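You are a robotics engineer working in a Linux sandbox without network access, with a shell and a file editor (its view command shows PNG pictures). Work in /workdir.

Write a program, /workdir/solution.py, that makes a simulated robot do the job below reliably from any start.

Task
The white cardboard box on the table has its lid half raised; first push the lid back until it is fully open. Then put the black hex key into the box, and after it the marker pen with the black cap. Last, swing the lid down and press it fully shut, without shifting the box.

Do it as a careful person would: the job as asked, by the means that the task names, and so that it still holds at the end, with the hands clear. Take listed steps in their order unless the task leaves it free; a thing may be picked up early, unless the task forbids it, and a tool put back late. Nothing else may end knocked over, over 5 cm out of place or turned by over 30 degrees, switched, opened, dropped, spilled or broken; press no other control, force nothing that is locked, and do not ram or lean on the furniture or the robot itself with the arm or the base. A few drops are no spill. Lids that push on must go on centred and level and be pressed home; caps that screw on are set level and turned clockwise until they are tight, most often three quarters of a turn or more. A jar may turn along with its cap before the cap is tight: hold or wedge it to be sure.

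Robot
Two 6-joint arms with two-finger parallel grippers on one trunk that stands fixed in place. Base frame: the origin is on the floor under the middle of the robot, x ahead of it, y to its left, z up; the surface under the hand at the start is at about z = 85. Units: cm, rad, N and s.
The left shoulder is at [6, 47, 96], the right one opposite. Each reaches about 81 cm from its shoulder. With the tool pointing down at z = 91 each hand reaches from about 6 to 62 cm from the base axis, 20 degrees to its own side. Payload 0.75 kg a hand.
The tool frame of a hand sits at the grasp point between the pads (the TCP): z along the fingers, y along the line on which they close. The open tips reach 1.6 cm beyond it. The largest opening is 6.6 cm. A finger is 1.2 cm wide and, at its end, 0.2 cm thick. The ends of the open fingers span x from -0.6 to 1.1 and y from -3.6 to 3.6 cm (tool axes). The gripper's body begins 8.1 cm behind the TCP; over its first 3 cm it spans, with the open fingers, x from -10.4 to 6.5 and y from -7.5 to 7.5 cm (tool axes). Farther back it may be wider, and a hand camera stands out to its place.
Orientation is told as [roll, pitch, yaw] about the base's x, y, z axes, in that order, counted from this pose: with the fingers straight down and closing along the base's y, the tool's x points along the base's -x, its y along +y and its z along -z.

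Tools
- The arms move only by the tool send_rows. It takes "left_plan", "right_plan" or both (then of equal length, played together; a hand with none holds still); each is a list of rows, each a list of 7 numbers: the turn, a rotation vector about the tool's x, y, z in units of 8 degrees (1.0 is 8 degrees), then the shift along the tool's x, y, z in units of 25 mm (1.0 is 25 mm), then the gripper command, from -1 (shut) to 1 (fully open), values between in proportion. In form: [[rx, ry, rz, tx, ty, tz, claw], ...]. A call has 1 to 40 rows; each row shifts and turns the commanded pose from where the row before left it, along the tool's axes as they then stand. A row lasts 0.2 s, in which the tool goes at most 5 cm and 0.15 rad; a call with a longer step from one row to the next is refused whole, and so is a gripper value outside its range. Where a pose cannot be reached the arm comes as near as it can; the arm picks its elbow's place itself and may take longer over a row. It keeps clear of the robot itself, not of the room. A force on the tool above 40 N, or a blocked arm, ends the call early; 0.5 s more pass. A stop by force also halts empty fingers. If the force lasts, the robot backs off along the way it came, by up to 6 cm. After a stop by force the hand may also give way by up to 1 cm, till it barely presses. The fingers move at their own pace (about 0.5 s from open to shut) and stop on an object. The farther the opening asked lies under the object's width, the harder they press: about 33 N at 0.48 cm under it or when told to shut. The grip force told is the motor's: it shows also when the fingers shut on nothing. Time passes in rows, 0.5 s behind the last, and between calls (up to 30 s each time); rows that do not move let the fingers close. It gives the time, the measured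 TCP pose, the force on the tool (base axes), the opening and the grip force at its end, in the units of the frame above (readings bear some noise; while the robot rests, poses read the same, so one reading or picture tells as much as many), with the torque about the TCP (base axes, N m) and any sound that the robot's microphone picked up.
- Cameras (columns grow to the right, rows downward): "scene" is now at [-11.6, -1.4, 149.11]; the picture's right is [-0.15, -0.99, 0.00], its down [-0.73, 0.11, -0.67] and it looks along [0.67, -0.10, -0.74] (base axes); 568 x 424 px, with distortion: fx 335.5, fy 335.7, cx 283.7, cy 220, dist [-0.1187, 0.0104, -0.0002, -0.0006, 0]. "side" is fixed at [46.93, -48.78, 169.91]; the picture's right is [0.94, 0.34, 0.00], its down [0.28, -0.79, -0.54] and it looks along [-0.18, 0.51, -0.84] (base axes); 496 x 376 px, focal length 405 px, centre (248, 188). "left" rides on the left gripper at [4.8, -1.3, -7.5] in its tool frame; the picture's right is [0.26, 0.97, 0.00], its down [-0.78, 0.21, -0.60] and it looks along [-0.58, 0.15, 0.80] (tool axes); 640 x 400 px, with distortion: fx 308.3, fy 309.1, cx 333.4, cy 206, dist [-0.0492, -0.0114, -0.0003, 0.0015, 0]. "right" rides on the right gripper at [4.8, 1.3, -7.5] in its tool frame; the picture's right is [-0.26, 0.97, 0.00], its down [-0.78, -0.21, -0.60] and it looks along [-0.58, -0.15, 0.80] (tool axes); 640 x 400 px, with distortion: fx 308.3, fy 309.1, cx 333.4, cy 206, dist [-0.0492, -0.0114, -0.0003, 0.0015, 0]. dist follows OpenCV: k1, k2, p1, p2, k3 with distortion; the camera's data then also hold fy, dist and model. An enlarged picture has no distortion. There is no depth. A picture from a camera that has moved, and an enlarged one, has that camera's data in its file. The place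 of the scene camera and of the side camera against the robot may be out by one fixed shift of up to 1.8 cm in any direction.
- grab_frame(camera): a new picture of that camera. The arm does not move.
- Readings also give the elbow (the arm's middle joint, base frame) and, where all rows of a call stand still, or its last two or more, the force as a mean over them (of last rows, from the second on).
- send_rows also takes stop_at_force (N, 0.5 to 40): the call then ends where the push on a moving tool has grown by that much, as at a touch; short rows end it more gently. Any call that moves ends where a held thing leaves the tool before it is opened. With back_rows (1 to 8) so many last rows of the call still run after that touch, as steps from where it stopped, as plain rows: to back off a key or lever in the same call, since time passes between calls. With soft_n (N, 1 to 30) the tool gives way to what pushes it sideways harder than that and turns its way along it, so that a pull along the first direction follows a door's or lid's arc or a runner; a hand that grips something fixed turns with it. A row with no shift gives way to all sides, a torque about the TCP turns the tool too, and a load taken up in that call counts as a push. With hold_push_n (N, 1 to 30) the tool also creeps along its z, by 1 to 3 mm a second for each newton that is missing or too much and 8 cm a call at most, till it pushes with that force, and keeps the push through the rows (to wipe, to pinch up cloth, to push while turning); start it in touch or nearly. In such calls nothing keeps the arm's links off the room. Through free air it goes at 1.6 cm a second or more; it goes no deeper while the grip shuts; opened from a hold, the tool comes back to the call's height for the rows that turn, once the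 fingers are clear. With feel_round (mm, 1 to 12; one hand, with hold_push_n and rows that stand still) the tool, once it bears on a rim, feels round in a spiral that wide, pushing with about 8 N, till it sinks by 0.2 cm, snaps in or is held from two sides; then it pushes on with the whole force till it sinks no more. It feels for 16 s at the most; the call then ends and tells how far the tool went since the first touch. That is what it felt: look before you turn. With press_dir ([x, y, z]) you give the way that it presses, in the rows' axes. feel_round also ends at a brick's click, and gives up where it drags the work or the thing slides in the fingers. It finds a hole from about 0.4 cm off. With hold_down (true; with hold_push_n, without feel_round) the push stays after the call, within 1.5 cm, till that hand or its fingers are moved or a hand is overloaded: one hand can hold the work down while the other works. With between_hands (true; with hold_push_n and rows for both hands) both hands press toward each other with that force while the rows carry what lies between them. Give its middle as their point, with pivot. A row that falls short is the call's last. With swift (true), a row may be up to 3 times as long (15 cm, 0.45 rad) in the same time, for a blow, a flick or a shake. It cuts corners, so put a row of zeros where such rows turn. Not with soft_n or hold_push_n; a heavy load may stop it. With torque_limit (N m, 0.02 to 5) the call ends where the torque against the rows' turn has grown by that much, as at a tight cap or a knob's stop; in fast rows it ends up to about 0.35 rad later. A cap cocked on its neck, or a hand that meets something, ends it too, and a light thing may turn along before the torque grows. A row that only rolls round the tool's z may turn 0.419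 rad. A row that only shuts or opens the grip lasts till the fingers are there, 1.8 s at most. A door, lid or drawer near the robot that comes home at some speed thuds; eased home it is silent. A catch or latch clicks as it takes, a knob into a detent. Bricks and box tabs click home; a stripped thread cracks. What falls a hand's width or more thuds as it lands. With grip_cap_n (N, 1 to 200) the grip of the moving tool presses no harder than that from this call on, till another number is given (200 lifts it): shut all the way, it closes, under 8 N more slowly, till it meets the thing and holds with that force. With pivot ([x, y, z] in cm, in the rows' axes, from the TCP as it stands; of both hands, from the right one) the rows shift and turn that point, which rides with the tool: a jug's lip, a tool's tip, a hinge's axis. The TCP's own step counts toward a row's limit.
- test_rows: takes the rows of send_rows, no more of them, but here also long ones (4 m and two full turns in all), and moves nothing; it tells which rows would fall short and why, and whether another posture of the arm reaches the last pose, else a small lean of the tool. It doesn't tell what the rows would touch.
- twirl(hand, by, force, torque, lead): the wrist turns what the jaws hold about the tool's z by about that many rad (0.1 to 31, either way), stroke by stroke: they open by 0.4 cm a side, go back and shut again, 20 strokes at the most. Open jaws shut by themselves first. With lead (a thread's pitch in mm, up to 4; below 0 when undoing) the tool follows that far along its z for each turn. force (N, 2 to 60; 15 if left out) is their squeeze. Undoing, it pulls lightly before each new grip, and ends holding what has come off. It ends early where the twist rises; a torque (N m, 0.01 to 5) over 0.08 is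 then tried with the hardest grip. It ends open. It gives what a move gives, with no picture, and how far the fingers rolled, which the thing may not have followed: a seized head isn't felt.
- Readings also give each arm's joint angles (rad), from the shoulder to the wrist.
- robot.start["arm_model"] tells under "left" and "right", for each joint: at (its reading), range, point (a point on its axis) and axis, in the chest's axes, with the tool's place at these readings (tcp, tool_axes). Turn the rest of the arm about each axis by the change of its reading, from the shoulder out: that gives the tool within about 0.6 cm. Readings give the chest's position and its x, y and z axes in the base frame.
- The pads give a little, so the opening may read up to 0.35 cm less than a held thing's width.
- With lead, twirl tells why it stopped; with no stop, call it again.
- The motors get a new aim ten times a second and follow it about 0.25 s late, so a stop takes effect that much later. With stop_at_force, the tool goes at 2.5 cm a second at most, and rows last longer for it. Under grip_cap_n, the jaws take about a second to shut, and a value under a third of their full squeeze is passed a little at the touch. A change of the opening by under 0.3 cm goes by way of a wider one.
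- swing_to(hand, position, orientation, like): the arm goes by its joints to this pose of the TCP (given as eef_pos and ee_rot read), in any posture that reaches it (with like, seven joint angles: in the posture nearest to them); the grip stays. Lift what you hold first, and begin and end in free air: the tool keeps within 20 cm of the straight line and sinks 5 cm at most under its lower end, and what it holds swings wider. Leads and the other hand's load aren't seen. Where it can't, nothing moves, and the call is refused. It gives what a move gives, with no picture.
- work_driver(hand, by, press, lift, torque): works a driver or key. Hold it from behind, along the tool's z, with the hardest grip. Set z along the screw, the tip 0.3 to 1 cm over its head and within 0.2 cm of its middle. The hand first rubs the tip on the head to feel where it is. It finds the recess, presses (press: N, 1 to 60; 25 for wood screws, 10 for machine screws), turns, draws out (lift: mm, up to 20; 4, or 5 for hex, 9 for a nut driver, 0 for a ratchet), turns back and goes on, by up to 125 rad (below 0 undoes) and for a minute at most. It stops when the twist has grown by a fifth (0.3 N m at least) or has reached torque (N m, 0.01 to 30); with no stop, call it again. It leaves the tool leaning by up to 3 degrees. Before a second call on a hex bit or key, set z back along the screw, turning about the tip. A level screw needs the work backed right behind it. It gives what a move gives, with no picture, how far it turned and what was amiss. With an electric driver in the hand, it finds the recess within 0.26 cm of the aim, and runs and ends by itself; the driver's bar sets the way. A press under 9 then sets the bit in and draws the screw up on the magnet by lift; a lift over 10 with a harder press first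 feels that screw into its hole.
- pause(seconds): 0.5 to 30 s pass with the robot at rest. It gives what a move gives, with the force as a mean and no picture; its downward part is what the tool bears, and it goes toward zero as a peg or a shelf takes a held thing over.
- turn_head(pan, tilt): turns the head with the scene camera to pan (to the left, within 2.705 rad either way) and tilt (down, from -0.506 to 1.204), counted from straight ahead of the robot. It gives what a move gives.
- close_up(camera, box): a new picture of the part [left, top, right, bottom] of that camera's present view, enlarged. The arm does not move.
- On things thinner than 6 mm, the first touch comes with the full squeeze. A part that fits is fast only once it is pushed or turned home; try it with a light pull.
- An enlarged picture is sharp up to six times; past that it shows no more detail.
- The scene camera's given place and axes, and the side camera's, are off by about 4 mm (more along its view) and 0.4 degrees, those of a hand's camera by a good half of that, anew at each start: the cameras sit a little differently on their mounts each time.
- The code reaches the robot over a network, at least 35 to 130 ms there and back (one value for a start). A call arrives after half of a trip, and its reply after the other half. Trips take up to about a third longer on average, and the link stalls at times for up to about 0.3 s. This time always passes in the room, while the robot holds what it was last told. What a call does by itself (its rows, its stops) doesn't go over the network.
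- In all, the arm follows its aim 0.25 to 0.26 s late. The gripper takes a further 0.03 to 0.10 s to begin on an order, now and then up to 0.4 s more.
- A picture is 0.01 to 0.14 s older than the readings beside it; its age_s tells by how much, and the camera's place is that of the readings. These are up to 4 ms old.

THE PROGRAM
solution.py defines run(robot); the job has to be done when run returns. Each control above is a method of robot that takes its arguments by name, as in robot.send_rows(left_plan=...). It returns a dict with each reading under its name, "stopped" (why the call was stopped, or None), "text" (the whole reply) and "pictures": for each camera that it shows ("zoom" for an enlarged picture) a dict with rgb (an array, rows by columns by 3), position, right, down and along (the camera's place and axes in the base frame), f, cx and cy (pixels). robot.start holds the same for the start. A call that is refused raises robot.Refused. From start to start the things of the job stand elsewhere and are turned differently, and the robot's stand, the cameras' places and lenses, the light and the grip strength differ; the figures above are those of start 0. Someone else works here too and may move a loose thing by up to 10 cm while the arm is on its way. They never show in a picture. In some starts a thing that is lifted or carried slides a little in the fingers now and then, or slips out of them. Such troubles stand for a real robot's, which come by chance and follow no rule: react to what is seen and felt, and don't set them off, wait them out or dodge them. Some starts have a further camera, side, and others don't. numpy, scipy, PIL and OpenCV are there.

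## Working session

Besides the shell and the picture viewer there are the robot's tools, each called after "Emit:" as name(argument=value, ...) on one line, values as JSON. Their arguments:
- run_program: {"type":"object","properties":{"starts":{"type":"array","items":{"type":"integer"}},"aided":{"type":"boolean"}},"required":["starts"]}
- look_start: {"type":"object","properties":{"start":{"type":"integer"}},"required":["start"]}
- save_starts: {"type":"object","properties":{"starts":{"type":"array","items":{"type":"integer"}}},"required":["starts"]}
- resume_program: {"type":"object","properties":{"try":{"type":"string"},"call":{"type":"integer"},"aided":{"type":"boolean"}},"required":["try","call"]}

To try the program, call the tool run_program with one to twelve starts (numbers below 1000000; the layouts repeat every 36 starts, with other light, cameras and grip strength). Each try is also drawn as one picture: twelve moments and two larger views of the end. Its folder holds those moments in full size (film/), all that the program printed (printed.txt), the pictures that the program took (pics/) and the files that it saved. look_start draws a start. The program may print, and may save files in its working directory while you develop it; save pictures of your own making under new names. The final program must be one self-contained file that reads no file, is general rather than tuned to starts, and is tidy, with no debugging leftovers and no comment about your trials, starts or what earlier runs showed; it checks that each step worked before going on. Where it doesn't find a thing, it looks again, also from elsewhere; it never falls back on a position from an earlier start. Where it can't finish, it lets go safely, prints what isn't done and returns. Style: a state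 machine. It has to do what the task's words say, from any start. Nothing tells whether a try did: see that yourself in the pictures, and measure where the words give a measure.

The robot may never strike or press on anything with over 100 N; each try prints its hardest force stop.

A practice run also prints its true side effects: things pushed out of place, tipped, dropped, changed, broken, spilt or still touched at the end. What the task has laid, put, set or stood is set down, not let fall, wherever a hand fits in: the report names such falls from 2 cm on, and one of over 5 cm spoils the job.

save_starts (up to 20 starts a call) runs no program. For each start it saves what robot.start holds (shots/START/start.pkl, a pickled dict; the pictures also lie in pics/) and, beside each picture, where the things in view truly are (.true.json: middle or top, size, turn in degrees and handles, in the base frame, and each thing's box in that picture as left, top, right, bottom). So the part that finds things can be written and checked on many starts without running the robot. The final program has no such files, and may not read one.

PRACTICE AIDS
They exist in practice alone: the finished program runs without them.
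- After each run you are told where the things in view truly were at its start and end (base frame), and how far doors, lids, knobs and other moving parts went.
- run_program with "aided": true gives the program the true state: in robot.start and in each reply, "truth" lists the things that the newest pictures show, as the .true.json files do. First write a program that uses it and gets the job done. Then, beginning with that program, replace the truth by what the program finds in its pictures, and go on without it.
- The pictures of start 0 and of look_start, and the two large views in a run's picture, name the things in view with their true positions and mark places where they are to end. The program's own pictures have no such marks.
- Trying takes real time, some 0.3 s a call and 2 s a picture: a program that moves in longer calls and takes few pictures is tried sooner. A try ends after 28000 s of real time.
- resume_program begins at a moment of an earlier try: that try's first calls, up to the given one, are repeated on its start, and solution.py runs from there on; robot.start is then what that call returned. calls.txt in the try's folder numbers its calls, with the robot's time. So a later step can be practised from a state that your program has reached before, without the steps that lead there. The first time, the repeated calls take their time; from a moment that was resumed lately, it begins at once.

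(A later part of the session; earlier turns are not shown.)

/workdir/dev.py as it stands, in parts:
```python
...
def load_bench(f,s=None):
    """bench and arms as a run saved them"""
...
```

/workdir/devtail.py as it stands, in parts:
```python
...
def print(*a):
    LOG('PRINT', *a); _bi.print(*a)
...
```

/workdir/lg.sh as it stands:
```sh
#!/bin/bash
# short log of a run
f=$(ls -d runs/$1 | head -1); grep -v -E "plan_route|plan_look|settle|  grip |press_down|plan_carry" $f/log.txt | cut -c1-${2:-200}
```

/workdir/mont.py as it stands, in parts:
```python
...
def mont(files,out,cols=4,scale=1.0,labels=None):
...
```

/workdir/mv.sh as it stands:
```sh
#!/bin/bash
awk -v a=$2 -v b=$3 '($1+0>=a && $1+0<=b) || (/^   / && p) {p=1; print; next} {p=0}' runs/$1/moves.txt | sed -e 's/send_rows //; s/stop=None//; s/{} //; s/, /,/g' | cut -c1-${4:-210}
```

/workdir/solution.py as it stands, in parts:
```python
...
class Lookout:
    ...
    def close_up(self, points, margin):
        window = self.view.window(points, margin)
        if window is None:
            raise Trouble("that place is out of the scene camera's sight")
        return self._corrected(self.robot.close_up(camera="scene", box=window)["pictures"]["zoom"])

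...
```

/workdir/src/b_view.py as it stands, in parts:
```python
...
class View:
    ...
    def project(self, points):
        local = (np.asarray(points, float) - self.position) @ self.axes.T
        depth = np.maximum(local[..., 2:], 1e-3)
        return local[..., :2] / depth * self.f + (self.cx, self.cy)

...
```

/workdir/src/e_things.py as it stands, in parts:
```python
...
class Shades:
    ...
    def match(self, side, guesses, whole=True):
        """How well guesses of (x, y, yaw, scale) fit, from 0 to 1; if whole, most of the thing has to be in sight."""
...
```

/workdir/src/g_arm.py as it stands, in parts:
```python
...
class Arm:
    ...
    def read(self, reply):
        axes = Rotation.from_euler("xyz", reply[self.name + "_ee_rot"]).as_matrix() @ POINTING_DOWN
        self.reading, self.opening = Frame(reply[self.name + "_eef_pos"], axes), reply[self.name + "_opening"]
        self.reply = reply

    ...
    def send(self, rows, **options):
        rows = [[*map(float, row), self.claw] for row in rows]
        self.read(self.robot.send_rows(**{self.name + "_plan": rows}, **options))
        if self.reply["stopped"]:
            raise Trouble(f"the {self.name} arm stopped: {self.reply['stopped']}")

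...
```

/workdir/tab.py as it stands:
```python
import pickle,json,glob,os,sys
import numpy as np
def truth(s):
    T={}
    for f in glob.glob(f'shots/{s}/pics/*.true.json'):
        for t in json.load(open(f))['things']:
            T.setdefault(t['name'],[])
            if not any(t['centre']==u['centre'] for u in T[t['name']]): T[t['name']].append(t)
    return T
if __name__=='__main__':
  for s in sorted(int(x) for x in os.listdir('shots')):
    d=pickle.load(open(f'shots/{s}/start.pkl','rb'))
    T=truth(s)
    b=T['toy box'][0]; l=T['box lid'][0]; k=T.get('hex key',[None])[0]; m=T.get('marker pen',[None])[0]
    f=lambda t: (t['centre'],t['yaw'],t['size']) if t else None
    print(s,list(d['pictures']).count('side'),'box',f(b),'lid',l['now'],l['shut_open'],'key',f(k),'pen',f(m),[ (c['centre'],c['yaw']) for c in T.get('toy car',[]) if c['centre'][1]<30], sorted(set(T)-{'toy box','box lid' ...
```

```bash
cd /workdir && ./mv.sh 016_start7 268 290 260; ls runs/016_start7 runs/016_start7/film | head -60
```

```text
268 499.2 grab_frame left rows=0 {'camera': 'left'} p=None r=None F=None o=None g=None  lid=150.0 box=[43.0,13.7,89.3] key=[39.1,-14.0,85.2] pen=[36.9,-33.4,85.9]
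269 500.6 left rows=3 p=[36.17,-14.01,90.24] r=[-0.037,-0.674,-0.944] F=[-7.5,16.6,1.2] o=2.47 g=0.0  lid=150.0 box=[43.0,13.7,89.3] key=[39.1,-14.0,85.2] pen=[36.9,-33.4,85.9]
270 501.6 left rows=2 p=[36.01,-14.42,89.58] r=[-0.043,-0.693,-0.93] F=[2.0,-3.9,5.1] o=2.47 g=0.0  lid=150.0 box=[43.0,13.7,89.3] key=[39.1,-14.0,85.2] pen=[36.9,-33.4,85.9]
271 502.9 left rows=3 p=[35.83,-14.41,87.96] r=[-0.042,-0.681,-0.941] F=[2.0,-5.3,6.1] o=2.47 g=0.1  lid=150.0 box=[43.0,13.7,89.3] key=[39.1,-14.0,85.2] pen=[36.9,-33.4,85.9]
272 503.7 left rows=1 p=[35.86,-14.29,87.33] r=[-0.033,-0.672,-0.946] F=[-6.4,16.2,2.9] o=2.47 g=0.1  lid=150.0 box=[43.0,13.7,89.3] key=[39.1,-14.0,85.2] pen=[36.9,-33.4,85.9]
273 504.6 left rows=1 p=[35.99,-14.33,87.59] r=[-0.035,-0.669,-0.946] F=[-13.3,27.4,0.5] o=2.47 g=0.1  lid=150.0 box=[43.0,13.7,89.3] key=[39.1,-14.0,85.2] pen=[36.9,-33.4,85.9]
274 505.4 left rows=1 p=[36.04,-14.43,87.68] r=[-0.037,-0.675,-0.946] F=[-4.3,7.9,2.0] o=2.47 g=0.1  lid=150.0 box=[43.0,13.7,89.3] key=[39.1,-14.0,85.2] pen=[36.9,-33.4,85.9]
275 506.2 left rows=1 p=[36.01,-14.4,87.37] r=[-0.038,-0.678,-0.946] F=[6.0,-16.3,2.6] o=2.47 g=0.1  lid=150.0 box=[43.0,13.7,89.3] key=[39.1,-14.0,85.2] pen=[36.9,-33.4,85.9]
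276 507.1 left rows=1 p=[36.07,-14.36,87.36] r=[-0.042,-0.677,-0.937] F=[-2.5,3.5,0.6] o=2.47 g=0.0  lid=150.0 box=[43.0,13.7,89.3] key=[39.1,-14.0,85.2] pen=[36.9,-33.4,85.9]
277 510.1 left rows=12 {'hold_push_n': 2.0} p=[36.22,-14.67,87.34] r=[-0.052,-0.698,-0.93] F=[-4.0,6.7,6.6] o=2.47 g=0.0  lid=150.0 box=[43.0,13.7,89.3] key=[39.1,-14.0,85.2] pen=[36.9,-33.4,85.9]
278 511.8 left rows=4 p=[36.32,-14.63,87.29] r=[-0.049,-0.702,-0.932] F=[3.4,-8.0,9.2] o=1.18 g=0.1  lid=150.0 box=[43.0,13.7,89.3] key=[39.1,-14.0,85.2] pen=[36.9,-33.4,85.9]
279 513.4 left rows=5 {'hold_push_n': 2.0} p=[36.32,-14.62,87.29] r=[-0.049,-0.702,-0.932] F=[3.4,-9.0,7.3] o=1.18 g=0.1  lid=150.0 box=[43.0,13.7,89.3] key=[39.1,-14.0,85.2] pen=[36.9,-33.4,85.9]
280 515.0 left rows=4 p=[36.38,-14.6,87.25] r=[-0.046,-0.704,-0.934] F=[6.4,-13.3,7.5] o=0.46 g=23.4  lid=150.0 box=[43.0,13.7,89.3] key=[39.4,-13.8,85.2] pen=[36.9,-33.4,85.9]
281 516.3 left rows=3 p=[35.99,-13.94,87.25] r=[-0.03,-0.654,-0.941] F=[2.2,-4.4,-2.1] o=0.46 g=23.1  lid=150.0 box=[43.0,13.7,89.3] key=[39.0,-13.1,85.3] pen=[36.9,-33.4,85.9]
282 517.7 left rows=4 p=[35.7,-13.74,88.42] r=[-0.033,-0.644,-0.944] F=[4.5,-8.8,-7.9] o=0.46 g=23.3  lid=150.0 box=[43.0,13.7,89.3] key=[38.6,-12.9,86.5] pen=[36.9,-33.4,85.9]
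283 519.1 left rows=4 p=[35.77,-13.97,91.43] r=[-0.04,-0.681,-0.944] F=[10.4,-20.1,-4.5] o=0.46 g=23.3  lid=150.0 box=[43.0,13.7,89.3] key=[38.7,-13.2,89.5] pen=[36.9,-33.4,85.9]
284 521.0 left rows=3 p=[36.03,-14.85,95.37] r=[-0.115,-0.792,-0.915] F=[13.0,-30.6,0.1] o=0.46 g=22.8  lid=150.0 box=[43.0,13.7,89.3] key=[39.1,-14.3,93.5] pen=[36.9,-33.4,85.9]
285 522.4 left rows=3 p=[36.93,-15.44,99.43] r=[-0.209,-0.911,-0.859] F=[13.2,-29.0,1.2] o=0.0 g=13.8  lid=150.0 box=[43.0,13.7,89.3] key=[38.3,-16.6,92.2] pen=[36.9,-33.4,85.9]
      heard: thud
286 523.5 left rows=3 p=[37.21,-15.61,100.26] r=[-0.232,-0.939,-0.843] F=[4.2,-6.8,2.1] o=0.0 g=18.1 stop=stopped in row 3 (left hand): the held thing left the tool; the commanded pose is now the measured one lid=150.0 box=[43.0,13.7,89.3] key=[32.2,-11.5,85.2
      stopped in row 3 (left hand): the held thing left the tool; the commanded pose is now the measured one
287 525.1 left rows=4 p=[37.08,-15.52,100.07] r=[-0.229,-0.928,-0.845] F=[-1.1,3.6,-0.9] o=1.22 g=0.0  lid=150.0 box=[43.0,13.7,89.3] key=[32.2,-11.5,85.2] pen=[36.9,-33.4,85.9]
288 526.3 left rows=3 p=[36.78,-15.18,98.91] r=[-0.178,-0.888,-0.871] F=[-6.5,14.8,-0.8] o=1.22 g=0.1  lid=150.0 box=[43.0,13.7,89.3] key=[32.2,-11.5,85.2] pen=[36.9,-33.4,85.9]
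289 527.8 left rows=4 p=[36.43,-14.59,95.23] r=[-0.115,-0.796,-0.905] F=[-11.7,26.7,-3.2] o=1.22 g=0.1  lid=150.0 box=[43.0,13.7,89.3] key=[32.2,-11.5,85.2] pen=[36.9,-33.4,85.9]
290 529.0 left rows=3 p=[36.26,-14.28,93.7] r=[-0.084,-0.745,-0.925] F=[-10.8,23.5,-2.3] o=1.22 g=0.0  lid=150.0 box=[43.0,13.7,89.3] key=[32.2,-11.5,85.2] pen=[36.9,-33.4,85.9]
runs/016_start7:
bench_011.pkl
bench_051.pkl
bench_113.pkl
bench_197.pkl
bench_244.pkl
bench_306.pkl
bench_421.pkl
bench_496.pkl
bench_563.pkl
bench_634.pkl
bench_697.pkl
bench_768.pkl
bench_810.pkl
bench_816.pkl
bench_821.pkl
bench_827.pkl
bench_833.pkl
bench_838.pkl
bench_842.pkl
bench_848.pkl
bench_854.pkl
bench_859.pkl
bench_865.pkl
bench_871.pkl
bench_877.pkl
calls.txt
film
film.png
log.txt
moves.txt
pics
printed.txt
solution.py

runs/016_start7/film:
00_0s.png
01_98s.png
02_189s.png
03_366s.png
04_606s.png
05_823s.png
06_972s.png
07_1222s.png
08_1312s.png
09_1357s.png
10_1377s.png
11_1406s.png
```

```bash
cd /workdir && ls runs/016_start7/pics | sed -n 1,60p | tr '\n' ' '; cat mont.py; cat dev.py
```

```text
000_left.json 000_left.png 000_right.json 000_right.png 000_scene.json 000_scene.png 000_side.json 000_side.png 009_scene.json 009_scene.png 010_zoom.json 010_zoom.png 011_zoom.json 011_zoom.png 012_zoom.json 012_zoom.png 023_scene.json 023_scene.png 024_right.json 024_right.png 034_right.json 034_right.png 043_right.json 043_right.png 057_scene.json 057_scene.png 058_zoom.json 058_zoom.png 059_zoom.json 059_zoom.png 060_zoom.json 060_zoom.png 071_right.json 071_right.png 081_right.json 081_right.png 106_scene.json 106_scene.png 128_scene.json 128_scene.png 129_zoom.json 129_zoom.png 130_zoom.json 130_zoom.png 131_zoom.json 131_zoom.png 140_right.json 140_right.png 148_right.json 148_right.png 173_scene.json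 173_scene.png 219_scene.json 219_scene.png 220_zoom.json 220_zoom.png 221_zoom.json 221_zoom.png 222_zoom.json 222_zoom.png import sys,cv2,numpy as np
def mont(files,out,cols=4,scale=1.0,labels=None):
    ims=[]
    for i,f in enumerate(files):
        im=cv2.imread(f) if isinstance(f,str) else f
        if im is None: im=np.zeros((100,100,3),np.uint8)
        im=cv2.resize(im,None,fx=scale,fy=scale,interpolation=cv2.INTER_AREA if scale<1 else cv2.INTER_CUBIC)
        if labels: cv2.putText(im,str(labels[i]),(5,20),0,0.7,(0,0,255),2)
        ims.append(im)
    h=max(i.shape[0] for i in ims); w=max(i.shape[1] for i in ims)
    rows=(len(ims)+cols-1)//cols
    M=np.zeros((rows*h,cols*w,3),np.uint8)
    for i,im in enumerate(ims):
        M[i//cols*h:i//cols*h+im.shape[0],i%cols*w:i%cols*w+im.shape[1]]=im
    cv2.imwrite(out,M)
import json,cv2,numpy as np,glob,pickle,time,os,sys
for _f in sorted(glob.glob('/workdir/src/*.py')): exec(compile(open(_f).read(),_f,'exec'))
from mont import *
from tab import truth
np.set_printoptions(precision=2,suppress=True,linewidth=180)
def load(f):
    p=json.load(open(f.replace('.png','.json'))); p['rgb']=cv2.imread(f)[...,::-1]; return p
def start(s): return pickle.load(open(f'/workdir/shots/{s}/start.pkl','rb'))
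def true_box(s):
    T=truth(s if os.path.exists(f'shots/{s}') else s%36); b=T['toy box'][0]
    return Box(*b['centre'][:2],np.radians(b['yaw']),np.radians(74.9))
def draw(v,b,k=1,crop=False):
    im=cv2.resize(v.rgb[...,::-1],None,fx=k,fy=k,interpolation=cv2.INTER_CUBIC)
    P,D=b.outline(0.7); h=b.hides(P,b.to_local(v.position)); px=v.project(b.to_world(P[~h]))*k+(k-1)/2
    for p in px: cv2.circle(im,tuple(np.rint(np.clip(p,-9e3,9e3)).astype(int)),1,(0,0,255),-1)
    if crop:
        c=px.mean(0).astype(int); im=im[max(0,c[1]-crop):c[1]+crop,max(0,c[0]-crop):c[0]+crop]
    return im
class Fake:
    def __init__(self,s): self.start=start(s)
def load_bench(f,s=None):
    """bench and arms as a run saved them"""
    d=pickle.load(open(f,'rb')); s=int(f.split('start')[1].split('/')[0]) if s is None else s
    v=View.__new__(View); v.__dict__.update(d['view']); box=Box(*d['box'])
    things={k:Thing(k,*d['things'][k.name]) for k in (KEY,PEN) if k.name in d['things']}
    r=Fake(s%36); arms=[Arm(r,h) for h in ('left','right')]
    for a,e in zip(arms,d['arms']):
        o=e['offsets']; a.__dict__.update({k:x for k,x in e.items() if k not in ('reading','offsets','doubt')}); a.reading=Frame(*e['reading']); a.offsets=o if len(o)==7 else np.r_[0,0,0,0,0,e.get('shift',(0,0))]; a.reach.shoulder=a.mount+np.r_[a.offsets[5:],0]
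    return Bench(box,v,things),arms
def top_view(b,k=5):
    h=b.filled.sum(2); im=np.zeros(h.shape+(3,),np.uint8); im[b.bare]=(200,200,200); im[b.behind_box]=(120,160,120)
    im[h>0]=np.stack([0*h,255-h*18,255+0*h],-1)[h>0]
    im=cv2.resize(im[::-1,::-1],None,fx=k,fy=k,interpolation=cv2.INTER_NEAREST)
    px=lambda p:(int((b.CELLS[1]-.5-(p[1]-b.CORNER[1]))*k),int((b.CELLS[0]-.5-(p[0]-b.CORNER[0]))*k))
    for p in b.box.to_world(b.box.outline(0.7)[0]): cv2.circle(im,px(p),1,(255,0,0),-1)
    for t in b.things.values():
        for p in t.points: cv2.circle(im,px(p),2,(0,0,0),-1)
    return im
```

```bash
cd /workdir && cat > /tmp/q.py <<'E'
from dev import *
b,arms=load_bench('runs/016_start7/bench_306.pkl')
print(b.front)
v=b.view
p=v.project(np.array([32.2,-12.7,85.2])); print(p)
im=cv2.resize(v.rgb[...,::-1],None,fx=2,fy=2,interpolation=cv2.INTER_CUBIC)
cv2.circle(im,(int(p[0]*2),int(p[1]*2)),50,(0,0,255),1)
cv2.imwrite('v/a.png',im)
E
python -c "exec(open('/tmp/q.py').read())"
```

```text
36
[342.15 302.22]
```

View /workdir/v/a.png

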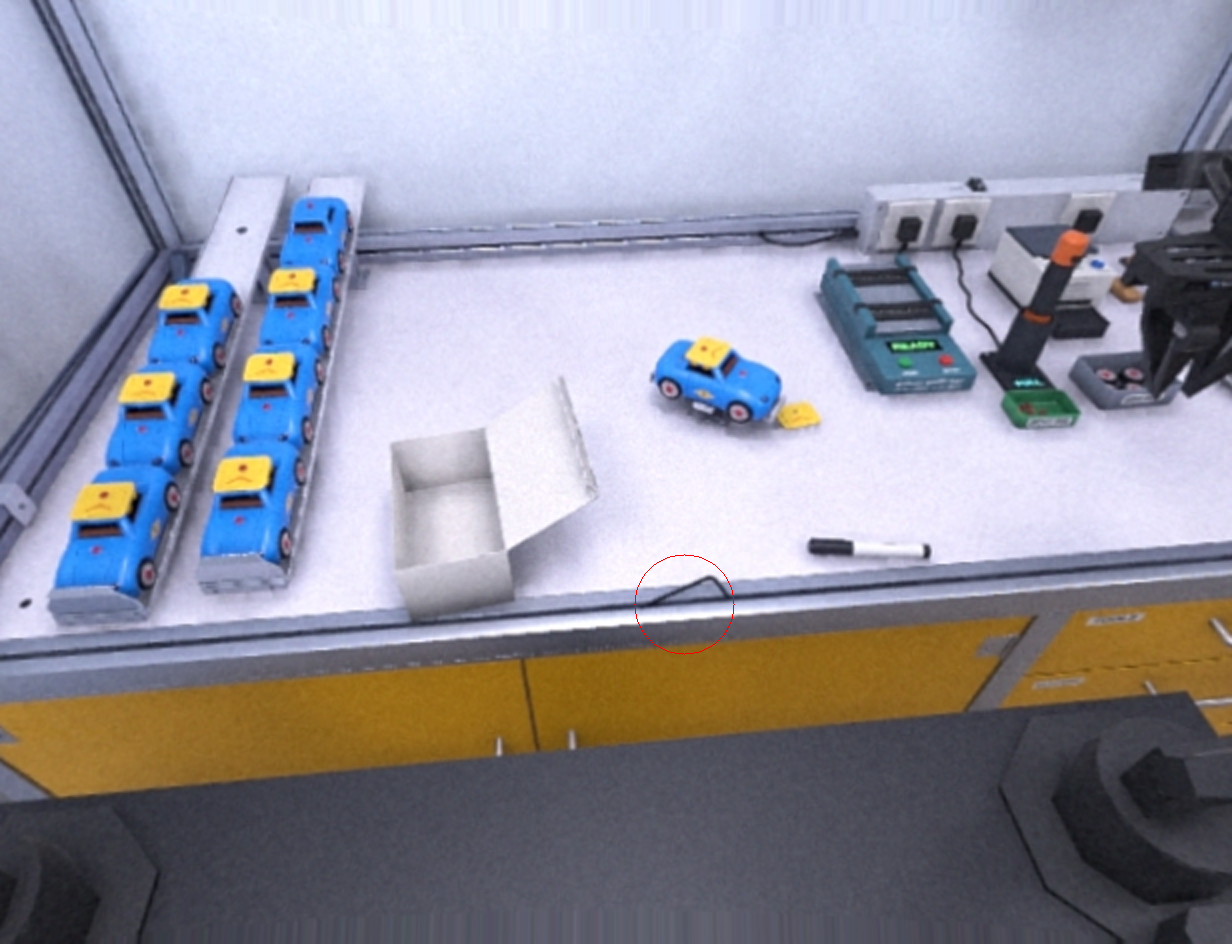

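```bash
cd /workdir && grep -n -B7 "held thing left" runs/016_start12/moves.txt | grep -v "^--" | sed -e 's/send_rows //; s/stop=None//; s/{} //; s/, /,/g; s/stop=stopped in.*measured one//' | cut -c1-230; ./lg.sh 016_start12 150 | grep -E "PRINT|plan |====" | head -70
```

```text
100-100 187.5 right rows=12 {'hold_push_n': 2.0} p=[53.9,-8.63,87.0] r=[0.164,-0.323,0.038] F=[-2.4,-3.0,6.2] o=2.52 g=0.2  lid=150.0 box=[52.0,8.1,89.3] key=[54.2,-6.9,85.2] pen=[54.0,-25.9,85.9]
101-101 189.1 right rows=4 p=[53.9,-8.66,86.94] r=[0.162,-0.323,0.04] F=[-1.9,-2.1,5.0] o=1.22 g=0.2  lid=150.0 box=[52.0,8.1,89.3] key=[54.2,-6.9,85.2] pen=[54.0,-25.9,85.9]
102-102 190.7 right rows=5 {'hold_push_n': 2.0} p=[53.91,-8.64,86.93] r=[0.162,-0.325,0.04] F=[-2.7,-2.2,7.8] o=1.25 g=1.3  lid=150.0 box=[52.0,8.1,89.3] key=[54.2,-6.9,85.2] pen=[54.0,-25.9,85.9]
103-103 192.3 right rows=4 p=[53.94,-8.66,86.9] r=[0.162,-0.325,0.038] F=[-0.8,-0.8,6.7] o=0.47 g=29.5  lid=150.0 box=[52.0,8.1,89.3] key=[54.2,-6.9,85.2] pen=[54.0,-25.9,85.9]
104-104 193.5 right rows=3 p=[52.87,-9.32,86.92] r=[0.154,-0.296,0.038] F=[16.2,13.2,0.4] o=0.47 g=30.0  lid=150.0 box=[52.0,8.1,89.3] key=[53.1,-7.6,85.2] pen=[54.0,-25.9,85.9]
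105-105 195.1 right rows=5 p=[51.39,-10.44,89.21] r=[0.138,-0.285,0.04] F=[18.3,14.9,-3.1] o=0.39 g=30.1  lid=150.0 box=[52.0,8.1,89.3] key=[51.7,-8.8,87.1] pen=[54.0,-25.9,85.9]
106-106 196.3 right rows=3 p=[50.86,-10.88,91.44] r=[0.157,-0.309,0.038] F=[17.8,13.6,0.5] o=0.0 g=23.6  lid=150.0 box=[52.0,8.1,89.3] key=[49.6,-8.1,85.2] pen=[54.0,-25.9,85.9]
107:107 197.6 right rows=3 p=[50.86,-10.94,91.58] r=[0.157,-0.31,0.037] F=[-7.0,-6.4,-2.2] o=0.0 g=23.3  lid=150.0 box=[52.0,8.1,89.3] key=[49.6,-8.1,85.2] pen=[54.0,-25.9,85.9]
108:      stopped in row 1 (right hand): the held thing left the tool; the commanded pose is now the measured one
154-153 281.4 right rows=4 p=[47.58,-13.11,100.53] r=[0.213,-0.192,-0.121] F=[18.2,13.8,3.6] o=0.42 g=30.2  lid=150.0 box=[52.0,8.1,89.3] key=[46.9,-11.5,98.2] pen=[54.0,-25.9,85.9]
155-154 282.8 right rows=4 p=[46.89,-13.41,100.19] r=[0.227,-0.173,-0.515] F=[16.0,13.5,2.3] o=0.42 g=29.9  lid=150.0 box=[52.0,8.1,89.3] key=[46.9,-11.6,98.0] pen=[54.0,-25.9,85.9]
156-155 284.2 right rows=4 p=[46.5,-14.03,100.21] r=[0.27,-0.161,-0.913] F=[12.3,8.6,-1.1] o=0.42 g=30.3  lid=150.0 box=[52.0,8.1,89.3] key=[47.4,-12.2,98.2] pen=[54.0,-25.9,85.9]
157-156 285.5 right rows=3 p=[45.74,-14.47,97.68] r=[0.243,-0.176,-0.92] F=[2.2,1.3,5.9] o=0.42 g=29.7  lid=150.0 box=[52.0,8.1,89.3] key=[46.6,-12.7,95.6] pen=[54.0,-25.9,85.9]
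158-157 286.9 right rows=4 p=[45.05,-14.97,91.34] r=[0.136,-0.199,-0.909] F=[2.9,1.9,5.7] o=0.42 g=29.3  lid=150.0 box=[52.0,8.1,89.3] key=[45.8,-13.4,89.1] pen=[54.0,-25.9,85.9]
159-158 286.9 grab_frame right rows=0 {'camera': 'scene'} p=None r=None F=None o=None g=None  lid=150.0 box=[52.0,8.1,89.3] key=[45.8,-13.4,89.1] pen=[54.0,-25.9,85.9]
160-159 289.8 right rows=3 p=[45.16,-14.79,90.16] r=[0.136,-0.199,-0.908] F=[3.1,1.4,5.4] o=0.0 g=23.7  lid=150.0 box=[52.0,8.1,89.3] key=[47.6,-11.1,85.8] pen=[54.0,-25.9,85.9]
161:160 290.6 right rows=2 p=[45.17,-14.82,89.95] r=[0.134,-0.201,-0.909] F=[-2.0,-1.8,-3.1] o=0.0 g=24.1  lid=150.0 box=[52.0,8.1,89.3] key=[48.1,-10.4,85.2] pen=[54.0,-25.9,85.9]
162:      stopped in row 1 (right hand): the held thing left the tool; the commanded pose is now the measured one
[  0     0s] start ========== cpu 0
[  7    11s] survey ========== cpu 0
[ 11    11s]   plan hex key lid 150 rl cost 5.46 grip [ 0.45 -0.29  0.11  1.85] spot [ 44.54 -14.07] (18.2s)
[ 11    11s]   plan hex key lid 73 r'l cost 5.54 grip [ 0.81 -0.4   0.12  1.85] spot [ 43.96 -16.25] (20.2s)
[ 11    11s]   plan marker pen lid 150 rl cost 5.14 grip [ 0.86 -0.35  0.07  0.81] spot [ 44.86 -11.38] (10.3s)
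[ 11    11s]   plan marker pen lid 73 r'l cost 5.25 grip [ 0.64 -0.18 -0.15  1.22] spot [ 45.72 -11.24] (14.9s)
[ 11    11s] open_lid ========== cpu 68
[ 57   107s] survey ========== cpu 78
[ 68   117s]   plan hex key lid 150 rl cost 4.86 grip [ 0.55 -0.32  0.11  0.91] spot [ 45.08 -13.39] (18.7s)
[ 68   117s] fetch ========== cpu 102
[106   196s] set_down ========== cpu 110
[107   198s] PRINT SET_DOWN: the right arm stopped: stopped in row 1 (right hand): the held thing left the tool; the commanded pose is now the measure
[107   198s] recover ========== cpu 110
[108   199s] survey ========== cpu 110
[121   211s]   plan hex key lid 150 rl cost 4.93 grip [ 0.72 -0.17  0.19  0.72] spot [ 45.67 -13.38] (19.4s)
[121   211s] fetch ========== cpu 135
[150   277s] set_down ========== cpu 138
[160   291s] PRINT SET_DOWN: the right arm stopped: stopped in row 1 (right hand): the held thing left the tool; the commanded pose is now the measure
[160   291s] recover ========== cpu 140
[161   292s] survey ========== cpu 140
[176   306s]   plan hex key lid 150 rl cost 4.35 grip [0.35 0.25 0.12 0.21] spot [ 45.26 -13.86] (18.7s)
[176   306s] fetch ========== cpu 164
[207   374s] set_down ========== cpu 168
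[223   395s] survey ========== cpu 170
[237   408s]   plan hex key lid 150 l cost 3.09 grip [ 0.18 -0.65  0.03  0.77] spot [52.38  9.27] (17.2s)
[237   408s] fetch ========== cpu 191
[277   488s] set_down ========== cpu 197
[308   530s] PRINT The hex key lies in the box.
[308   530s] survey ========== cpu 200
[318   541s]   plan marker pen lid 150 rl cost 4.62 grip [ 0.87 -0.28  0.12  0.09] spot [ 45.57 -13.42] (9.9s)
[318   541s] fetch ========== cpu 213
[344   592s] set_down ========== cpu 217
[366   622s] survey ========== cpu 219
[379   634s]   plan marker pen lid 150 l cost 3.25 grip [ 0.02 -0.61  0.23  0.61] spot [52.43  8.28] (16.3s)
[379   634s] fetch ========== cpu 238
[415   707s] set_down ========== cpu 244
[448   749s] PRINT The marker pen lies in the box.
[448   749s] survey ========== cpu 247
[455   758s] close_lid ========== cpu 249
[494   814s] survey ========== cpu 256
[505   828s] close_lid ========== cpu 259
[524   860s] survey ========== cpu 263
[534   872s] finish ========== cpu 266
[534   872s] recover ========== cpu 266
[534   872s] PRINT Done: key and pen are in the box, its lid is shut.
```

```bash
cd /workdir && grep -l "held thing left" runs/*/moves.txt; cat runs/016_start7/printed.txt | head -30; ls runs
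```

```text
runs/012_start2/moves.txt
runs/015_start11/moves.txt
runs/016_start12/moves.txt
runs/016_start7/moves.txt
FETCH: the hex key is no longer under the hand
SET_DOWN: the right hand does not get down with the marker pen
SET_DOWN: the left arm stopped: stopped in row 3 (left hand): the held thing left the tool; the commanded pose is now the measured one
The hex key was not found.
The hex key was not found.
The hex key was not found.
The hex key was not found.
The hex key was not found.
The hex key was not found.
FETCH: no way found to carry the hex key
FETCH: no way found to carry the hex key
FETCH: no way found to carry the hex key
FETCH: no way found to carry the hex key
FETCH: no way found to carry the hex key
FETCH: no way found to carry the hex key
FETCH: no way found to carry the hex key
FETCH: no way found to carry the hex key
FETCH: no way found to carry the hex key
FETCH: no way found to carry the hex key
FETCH: no way found to carry the hex key
FETCH: no way found to carry the hex key
Giving up after too many tries at FETCH.
Not done: putting the hex key into the box, putting the marker pen into the box, pressing the lid shut.
003_start0
004_start19
004_start35
004_start8
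005_start0
005_start36
006_start14
007_start14
008_start2
009_start0
010_start16
011_start16
012_start0
012_start2
013_start11
013_start12
013_start20
013_start25
013_start29
013_start3
013_start34
013_start4
013_start5
013_start6
013_start7
013_start8
014_start12
014_start16
014_start25
014_start7
015_start11
015_start12
015_start6
015_start7
016_start11
016_start12
016_start6
016_start7
```

```bash
cd /workdir && for r in 012_start2 015_start11; do grep -B9 "^      stopped.*held thing left" runs/$r/moves.txt | grep -v "^--" | sed -e 's/send_rows //; s/stop=None//; s/{} //; s/, /,/g; s/stop=stopped in.*measured one//; s/lid=.*key=/key=/' | cut -c1-200; done
cat > t18.py <<'E'
import re,glob,sys,numpy as np
from scipy.spatial.transform import Rotation as R
D=np.diag([-1.,1,-1])
for f in sorted(sum([glob.glob(f'runs/{p}*/moves.txt') for p in sys.argv[1:]],[])):
    cur=None
    for l in open(f):
        m=re.match(r'(\d+) ([\d.]+) send_rows (\w+) rows=.* p=(\[.*?\]) r=(\[.*?\]) F=(\[.*?\]) o=([\d.]+) g=([\d.-]+) .*key=(\[.*?\]|None) pen=(\[.*?\]|None)',l)
        if not m or 'None' in (m[9],m[10]): continue
        n,t,h=int(m[1]),float(m[2]),m[3]; p,r,o,g=np.array(eval(m[4])),eval(m[5]),float(m[7]),float(m[8])
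        kind='key' if 0.2<o<0.7 and g>8 else 'pen' if 1.2<o<2.2 and g>8 else None
        if kind:
            c=np.array(eval(m[9] if kind=='key' else m[10])); loc=(c-p)@(R.from_euler('xyz',r).as_matrix()@D)
            if cur is None: cur=dict(kind=kind,n=n,t=t,h=h,o=[],loc=[],g=g)
            cur['o'].append(o); cur['loc'].append(loc); cur['t1']=t
        elif cur:
            L=np.array(cur['loc']); st=np.linalg.norm(np.diff(L,axis=0),axis=1) if len(L)>1 else np.zeros(1)
            print(f.split('/')[1],cur['kind'],cur['h'][0],cur['n'],f"{cur['t1']-cur['t']:.0f}s g {cur['g']:.0f} o {cur['o'][0]} {min(cur['o'])} {cur['o'][-1]} first {L[0].round(1)} last {L[-1].round(1)} maxstep {st.max():.1f}",'LOST' if o<0.1 else '')
            cur=None
E
python t18.py 012 014 015 016
```

```text
166 212.4 left rows=3 p=[49.09,19.66,102.28] r=[-0.218,0.037,0.45] F=[-18.9,9.5,-7.5] o=0.41 g=33.0  key=[48.7,17.3,99.9] pen=[57.1,-23.0,85.9]
167 213.5 left rows=3 p=[50.15,19.3,98.82] r=[-0.176,0.063,0.445] F=[-19.3,10.0,-5.9] o=0.41 g=33.0  key=[49.6,17.0,96.4] pen=[57.1,-23.0,85.9]
168 213.5 grab_frame right rows=0 {'camera': 'scene'} p=None r=None F=None o=None g=None  key=[49.6,17.0,96.4] pen=[57.1,-23.0,85.9]
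169 216.8 left rows=3 p=[50.68,19.07,97.18] r=[-0.169,0.064,0.447] F=[-10.0,5.3,0.1] o=0.41 g=33.3  key=[50.1,16.8,94.8] pen=[57.1,-23.0,85.9]
170 218.1 left rows=4 p=[50.79,18.98,95.51] r=[-0.162,0.068,0.448] F=[-4.7,2.5,2.3] o=0.41 g=33.1  key=[50.2,16.7,93.1] pen=[57.1,-23.0,85.9]
171 219.5 left rows=4 p=[50.65,18.82,93.86] r=[-0.154,0.075,0.452] F=[4.4,-1.7,6.8] o=0.41 g=33.2  key=[50.1,16.6,91.5] pen=[57.1,-23.0,85.9]
172 220.8 left rows=4 p=[50.78,18.73,91.87] r=[-0.134,0.087,0.455] F=[-0.4,2.0,4.2] o=0.41 g=32.7  key=[50.1,16.6,89.4] pen=[57.1,-23.0,85.9]
173 222.0 left rows=3 p=[50.94,18.67,90.46] r=[-0.134,0.085,0.455] F=[3.4,-1.8,5.8] o=0.41 g=32.6  key=[50.3,16.5,88.0] pen=[57.1,-23.0,85.9]
174 223.8 left rows=4 p=[50.96,18.69,87.2] r=[-0.096,0.11,0.456] F=[3.5,-1.3,0.2] o=0.0 g=25.5  key=[50.4,16.0,85.6] pen=[57.1,-23.0,85.9]
      stopped in row 4 (left hand): the held thing left the tool; the commanded pose is now the measured one
012_start0 key r 98 18s g 33 o 0.46 0.46 0.46 first [-0.1 -1.4  1.2] last [ 0.  -1.6  1.2] maxstep 0.4 
012_start0 key l 162 23s g 33 o 0.46 0.46 0.46 first [1.4 1.7 1.4] last [1.2 1.6 1.4] maxstep 0.2 
012_start0 pen r 223 19s g 33 o 1.54 1.54 1.54 first [ 0.1 -0.4  0.6] last [-0.3 -0.1  0.4] maxstep 0.2 
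012_start0 pen l 287 29s g 33 o 1.54 1.54 1.54 first [ 0.9 -0.4  0.9] last [2.2 0.2 0.9] maxstep 0.5 
012_start2 key r 92 22s g 33 o 0.48 0.48 0.48 first [-1.7 -1.2  2.6] last [-1.7 -1.3  2.7] maxstep 0.1 
012_start2 key l 155 22s g 33 o 0.44 0.39 0.41 first [ 1.8 -1.4  2.2] last [ 1.3 -1.3  2.8] maxstep 0.4 LOST
012_start2 pen r 226 30s g 33 o 1.54 1.52 1.52 first [ 1.9 -0.1  1.9] last [1.9 0.1 2.4] maxstep 0.2 
012_start2 pen r 291 20s g 33 o 1.56 1.55 1.55 first [ 0.7 -0.   1.2] last [ 0.6 -0.   1.2] maxstep 0.1 
012_start2 pen l 361 33s g 33 o 1.55 1.54 1.54 first [0.5 0.2 1. ] last [ 0.8 -0.   0.9] maxstep 0.2 
014_start16 key r 140 28s g 33 o 0.48 0.48 0.48 first [-2.1 -1.3  1.8] last [-1.5 -2.1  2.2] maxstep 0.4 
014_start16 pen r 209 23s g 33 o 1.56 1.55 1.55 first [0.5 0.1 1. ] last [ 0.7 -0.3  1.1] maxstep 0.3 
014_start25 key r 126 23s g 28 o 0.49 0.49 0.49 first [-1.  -1.8  1.9] last [-0.9 -1.6  1.7] maxstep 0.1 
014_start25 key l 184 24s g 28 o 0.46 0.46 0.46 first [-1.2  1.2  1.5] last [-0.9  0.9  1.5] maxstep 0.3 
014_start25 pen r 246 35s g 28 o 1.56 1.56 1.56 first [1.6 0.5 1.2] last [1.3 0.3 1.2] maxstep 0.2 
014_start25 pen l 315 26s g 28 o 1.56 1.56 1.56 first [-0.9 -0.2  1. ] last [-0.2 -0.6  0.9] maxstep 0.3 
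015_start11 pen r 43 19s g 33 o 1.54 1.54 1.54 first [0.3 0.2 0.7] last [ 0.5 -0.1  0.8] maxstep 0.2 
015_start11 key r 146 19s g 33 o 0.45 0.38 0.38 first [-2.2  1.6  1.5] last [-2.1  1.4  1.9] maxstep 0.6 
015_start11 key l 255 33s g 33 o 0.38 0.38 0.38 first [-1.   0.7  1.8] last [-1.   1.2  2.3] maxstep 0.2 LOST
015_start12 pen r 46 21s g 30 o 1.56 1.56 1.56 first [-1.1 -0.   1.4] last [-1.3  0.1  1.1] maxstep 0.3 
015_start12 key r 160 23s g 30 o 0.44 0.39 0.39 first [ 1.2 -1.5  2.1] last [ 1.3 -1.6  2.3] maxstep 0.4 
015_start12 key r 211 16s g 30 o 0.47 0.47 0.47 first [-0.7 -1.4  1.3] last [-0.7 -1.5  1.4] maxstep 0.1 
015_start12 key r 271 22s g 30 o 0.44 0.44 0.44 first [-1.7  1.3  0.8] last [-1.9  1.5  0.8] maxstep 0.2 
015_start12 pen l 345 32s g 30 o 1.56 1.56 1.56 first [-1.  -0.2  2.2] last [-1.1 -0.1  2.2] maxstep 0.1 
015_start7 key r 298 36s g 23 o 0.46 0.46 0.46 first [ 1.8 -1.3  2.5] last [ 1.1 -1.5  2.4] maxstep 0.2 
015_start7 key l 570 29s g 23 o 0.46 0.42 0.42 first [-1.1  2.9  3. ] last [-1.6  2.6  2.9] maxstep 0.4 
015_start7 pen r 634 18s g 23 o 1.56 1.56 1.56 first [-1.  -0.3  1. ] last [-1.2 -0.2  1.1] maxstep 0.1 
015_start7 pen l 702 30s g 23 o 1.6 1.56 1.56 first [1.6 1.  1.3] last [ 0.6 -0.2  0.5] maxstep 0.8 
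016_start11 key r 44 24s g 33 o 0.42 0.42 0.42 first [ 1.3 -1.4  0.6] last [ 1.2 -1.2  0.6] maxstep 0.1 
016_start11 pen r 102 30s g 32 o 1.54 1.54 1.54 first [0.5 0.3 0.9] last [0.7 0.  0.8] maxstep 0.2 
016_start11 pen l 181 23s g 33 o 1.54 1.54 1.54 first [-0.3  0.   0.7] last [-0.2  0.1  0.8] maxstep 0.1 
016_start11 key l 294 29s g 32 o 0.42 0.42 0.42 first [-1.9  1.3  3. ] last [-1.7  1.2  3. ] maxstep 0.2 
016_start11 pen l 369 28s g 33 o 1.54 1.54 1.54 first [1.7 0.1 0.4] last [ 1.7 -0.1  0.5] maxstep 0.1 
016_start12 key r 103 3s g 30 o 0.47 0.39 0.39 first [0.2 1.4 2. ] last [0.2 1.3 2.3] maxstep 0.4 LOST
016_start12 key r 147 14s g 30 o 0.47 0.42 0.42 first [1.4 1.4 1.7] last [1.2 1.3 2.2] maxstep 0.5 LOST
016_start12 key r 204 19s g 30 o 0.47 0.47 0.47 first [-0.4  1.5  1.4] last [-0.4  1.5  1.4] maxstep 0.1 
016_start12 key l 274 29s g 30 o 0.44 0.44 0.44 first [-1.6  1.5  3.3] last [-1.8  1.5  2.9] maxstep 0.2 
016_start12 pen r 341 27s g 30 o 1.56 1.56 1.56 first [ 0.5 -0.1  0.9] last [0.3 0.  1. ] maxstep 0.2 
016_start12 pen l 412 28s g 30 o 1.53 1.53 1.56 first [-2.2 -0.1  3.1] last [-2.3 -0.1  3.1] maxstep 0.1 
016_start7 key r 76 29s g 22 o 0.49 0.42 0.46 first [0.2 1.6 1.4] last [0.5 1.3 0.9] maxstep 0.4 
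016_start7 pen r 136 63s g 23 o 1.56 1.48 1.48 first [-1.8 -0.1  0.1] last [-2.3 -0.2  0.9] maxstep 5.1 
016_start7 key l 280 6s g 23 o 0.46 0.46 0.46 first [0.4 3.  2.2] last [0.3 3.  2. ] maxstep 0.1 LOST
```

```bash
cd /workdir && sed -n '100,108p' runs/016_start12/calls.txt | cut -c1-150; echo; sed -n '278,286p' runs/016_start7/calls.txt | cut -c1-150; cat probe.py | head -50; cat build.py
```

```text
100 187.5 s send_rows
101 189.1 s send_rows
102 190.7 s send_rows
103 192.3 s send_rows
104 193.5 s send_rows
105 195.1 s send_rows
106 196.3 s send_rows
107 197.6 s send_rows
108 199.2 s send_rows

278 511.8 s send_rows
279 513.4 s send_rows
280 515.0 s send_rows
281 516.3 s send_rows
282 517.7 s send_rows
283 519.1 s send_rows
284 521.0 s send_rows
285 522.4 s send_rows
286 523.5 s send_rows
def run(robot):
    j = Job(_Robot(robot)); j.start(); j.next_action = lambda: _dump(j, ''); j.survey()
import glob,sys
parts=[open(f).read().strip('\n') for f in sorted(glob.glob('/workdir/src/*.py'))]
txt='\n\n\n'.join(parts)+'\n'
if 'dev' in sys.argv: txt+='\n\n'+open('/workdir/devtail.py').read()
for a in sys.argv[1:]:
    if a.endswith('.py'): txt+='\n\n'+open(a).read()
open('/workdir/solution.py','w').write(txt); compile(txt,'solution.py','exec'); print(len(txt.splitlines()),'lines')
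```

```bash
cd /workdir && cat > x1.py <<'E'
def run(robot):
    s = robot.start
    h = 'left' if s['left_opening'] < 1 else 'right'
    def show(r):
        T = {t['name']: t for t in r.get('truth') or []}
        print(r['time_s'], r[h + '_opening'], r[h + '_gripper_force'], r[h + '_eef_pos'], T.get('hex key', {}).get('centre'), r['stopped'])
    show(s)
    x = 385 if h == 'left' else 282
    robot.grab_frame(camera=h)
    robot.close_up(camera=h, box=[x - 90, 90, x + 90, 250])
    for i in range(6):
        show(robot.pause(seconds=1.0 if i < 4 else 8))
    robot.close_up(camera=h, box=[x - 90, 90, x + 90, 250])
E
cp x1.py solution.py
```

```text
(no output)
```

Emit:
resume_program(try="016_start12", call=105, aided=true)

```text
start 12: the program ran to its end; ended at 219 s after 9 calls; force stops 0; side effects: none; picture: runs/017_start12/film.png
truly, at the start (base frame, cm): box lid middle [48.4, 8.5, 99.7], turned to 74.9 degrees (shut 0.0, open 150.0); hex key middle [54.2, -6.9, 85.2], turned 7.0 degrees; toy box middle [52.3, 8.2, 89.3], turned 86.0 degrees; marker pen middle [54.0, -25.9, 85.9], turned 14.0 degrees; car roof middle [50.4, 49.9, 93.3], turned -91.0 degrees; toy car middle [49.1, 49.9, 90.4], turned -91.0 degrees; front left wheel middle [44.4, 46.3, 87.8], turned to 0.1 degrees (shut 0.0, open 360.0); rear right wheel middle [54.4, 53.5, 89.4], turned to 0.1 degrees (shut 0.0, open 360.0); rear left wheel middle [54.3, 46.2, 89.4], turned to 0.1 degrees (shut 0.0, open 360.0); front right wheel middle [60.8, 53.5, 90.5], turned to 0.3 degrees (shut 0.0, open 360.0)
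truly, at the end (base frame, cm): box lid middle [41.2, 8.6, 96.9], turned to 150.0 degrees (shut 0.0, open 150.0); hex key middle [50.9, -8.9, 85.2], turned 12.0 degrees; toy box middle [52.0, 8.1, 89.3], turned 88.0 degrees; marker pen middle [54.0, -25.9, 85.9], turned 14.0 degrees; rear right wheel middle [68.6, -14.5, 89.7], turned to 0.0 degrees (shut 0.0, open 360.0); toy car middle [68.7, -20.8, 91.5], turned -35.0 degrees; car roof middle [69.7, -19.4, 94.1], turned -35.0 degrees; front left wheel middle [68.9, -26.9, 89.7], turned to 0.0 degrees (shut 0.0, open 360.0); rear left wheel middle [74.6, -18.7, 89.7], turned to 0.0 degrees (shut 0.0, open 360.0); car roof middle [50.4, 49.9, 93.3], turned -91.0 degrees; front left wheel middle [44.4, 46.3, 87.8], turned to 0.1 degrees (shut 0.0, open 360.0); car roof middle [69.0, -38.5, 85.3], turned -80.0 degrees; toy car middle [49.1, 49.9, 90.4], turned -91.0 degrees; car roof middle [53.2, 36.1, 93.3], turned -90.0 degrees; front left wheel middle [47.3, 32.5, 87.8], turned to 0.1 degrees (shut 0.0, open 360.0); rear left wheel middle [54.3, 46.2, 89.4], turned to 0.1 degrees (shut 0.0, open 360.0)
truly, parts that move: box lid turns from 0 (shut) to 150 (open) degrees: 74.9 at the start, 74.9 to 150 on the way, 150 at the end; front left wheel turns from 0 (shut) to 360 (open) degrees: 0.1 at the start, 0.1 to 0.1 on the way, 0.1 at the end; rear right wheel turns from 0 (shut) to 360 (open) degrees: 0.1 at the start, 0 to 0.1 on the way, 0 at the end; rear left wheel turns from 0 (shut) to 360 (open) degrees: 0.1 at the start, 0 to 0.1 on the way, 0 at the end; front right wheel turns from 0 (shut) to 360 (open) degrees: 0.3 at the start, 0 to 0.3 on the way, 0 at the end; front left wheel turns from 0 (shut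) to 360 (open) degrees: 0.1 at the start, 0.1 to 0.1 on the way, 0.1 at the end; front left wheel turns from 0 (shut) to 360 (open) degrees: 0.1 at the start, 0.1 to 0.1 on the way, 0.1 at the end; rear left wheel turns from 0 (shut) to 360 (open) degrees: 0.1 at the start, 0.1 to 0.1 on the way, 0.1 at the end
195.1 0.0 24.1 [27.0, 47.15, 116.18] [51.7, -8.8, 87.1] None
197.0 0.0 24.1 [27.0, 47.16, 116.18] [51.6, -8.8, 87.1] None
198.6 0.0 23.6 [26.99, 47.16, 116.18] [51.6, -8.8, 87.2] None
200.2 0.0 23.3 [26.99, 47.16, 116.18] [51.6, -8.8, 87.2] None
201.8 0.0 23.3 [26.99, 47.16, 116.18] [51.6, -8.8, 87.2] None
210.4 0.0 23.5 [26.98, 47.17, 116.18] [50.9, -8.9, 85.2] None
219.0 0.0 23.6 [26.97, 47.18, 116.19] [50.9, -8.9, 85.2] None
```

Emit:
resume_program(try="016_start7", call=283, aided=true)

```text
start 7: the program ran to its end; ended at 543 s after 9 calls; force stops 0; side effects: hex key is still touched; picture: runs/018_start7/film.png
truly, at the start (base frame, cm): box lid middle [43.5, 9.8, 99.7], turned to 74.9 degrees (shut 0.0, open 150.0); hex key middle [44.0, -4.1, 85.2], turned 82.0 degrees; toy box middle [43.0, 13.7, 89.3], turned -172.0 degrees; marker pen middle [36.7, -33.5, 85.9], turned 83.0 degrees; front left wheel middle [42.3, 32.5, 87.8], turned to 0.1 degrees (shut 0.0, open 360.0); bonnet screw middle [43.5, 36.2, 90.7], turned -90.0 degrees; car roof middle [48.2, 36.1, 93.3], turned -90.0 degrees; toy car middle [46.9, 36.2, 90.4], turned -90.0 degrees; rear left wheel middle [52.2, 32.4, 89.4], turned to 0.1 degrees (shut 0.0, open 360.0); front right wheel middle [57.9, -22.7, 89.7], turned to 0.0 degrees (shut 0.0, open 360.0); bonnet screw middle [61.8, -23.5, 92.3], turned -35.0 degrees; front left wheel middle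 [39.4, 46.3, 87.8], turned to 0.1 degrees (shut 0.0, open 360.0); car roof middle [64.7, -19.4, 94.1], turned -35.0 degrees; roof screw middle [65.1, -18.8, 94.2], turned -35.0 degrees; front left wheel middle [58.5, 32.5, 90.5], turned to 0.3 degrees (shut 0.0, open 360.0)
truly, at the end (base frame, cm): box lid middle [44.5, 2.9, 96.9], turned to 150.0 degrees (shut 0.0, open 150.0); hex key middle [38.7, -13.2, 90.4], turned -53.0 degrees; toy box middle [43.0, 13.7, 89.3], turned -172.0 degrees; marker pen middle [36.9, -33.4, 85.9], turned 82.0 degrees; front right wheel middle [57.9, -22.7, 89.7], turned to 0.0 degrees (shut 0.0, open 360.0); rear right wheel middle [63.6, -14.5, 89.7], turned to 0.0 degrees (shut 0.0, open 360.0); bonnet screw middle [61.8, -23.5, 92.3], turned -35.0 degrees; toy car middle [63.7, -20.8, 91.5], turned -35.0 degrees; car roof middle [64.7, -19.4, 94.1], turned -35.0 degrees; roof screw middle [65.1, -18.8, 94.2], turned -35.0 degrees; car roof middle [61.0, -31.8, 85.3], turned -80.0 degrees
truly, parts that move: box lid turns from 0 (shut) to 150 (open) degrees: 74.9 at the start, 74.9 to 150 on the way, 150 at the end; front left wheel turns from 0 (shut) to 360 (open) degrees: 0.1 at the start, 0.1 to 0.1 on the way, 0.1 at the end; rear left wheel turns from 0 (shut) to 360 (open) degrees: 0.1 at the start, 0.1 to 0.1 on the way, 0.1 at the end; front right wheel turns from 0 (shut) to 360 (open) degrees: 0 at the start, 0 to 0 on the way, 0 at the end; front left wheel turns from 0 (shut) to 360 (open) degrees: 0.1 at the start, 0.1 to 0.1 on the way, 0.1 at the end; front left wheel turns from 0 (shut) to 360 (open) degrees: 0.3 at the start, 0.3 to 0.3 on the way, 0.3 at the end; rear left wheel turns from 0 (shut) to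 360 (open) degrees: 0.1 at the start, 0.1 to 0.1 on the way, 0.1 at the end; rear left wheel turns from 0 (shut) to 360 (open) degrees: 0.1 at the start, 0.1 to 0.1 on the way, 0.1 at the end
519.1 0.46 22.9 [35.78, -13.95, 91.41] [38.7, -13.2, 89.5] None
521.1 0.46 23.0 [35.77, -13.96, 91.49] [38.7, -13.2, 89.6] None
522.7 0.46 22.7 [35.75, -13.95, 91.55] [38.7, -13.2, 89.6] None
524.4 0.46 22.7 [35.76, -13.97, 91.61] [38.7, -13.2, 89.7] None
526.0 0.46 23.4 [35.75, -13.96, 91.66] [38.7, -13.2, 89.8] None
534.6 0.46 23.4 [35.71, -13.97, 91.97] [38.7, -13.2, 90.1] None
543.3 0.46 23.4 [35.7, -13.99, 92.26] [38.7, -13.2, 90.4] None
```

```bash
cd /workdir && ls runs/018_start7/pics | grep png | tail -5; python - <<'E'
from mont import *
import glob
f=sorted(glob.glob('runs/018_start7/pics/*.png'))[-3:]
print(f); mont(f,'v/a.png',3,0.8)
E
sed -i "s/h = 'left' if s\['left_opening'\] < 1 else 'right'/h = 'left' if 0.2 < s['left_opening'] < 1 else 'right'/" x1.py; cp x1.py solution.py
```

```text
321_left.png
322_zoom.png
329_zoom.png
['runs/018_start7/pics/321_left.png', 'runs/018_start7/pics/322_zoom.png', 'runs/018_start7/pics/329_zoom.png']
```

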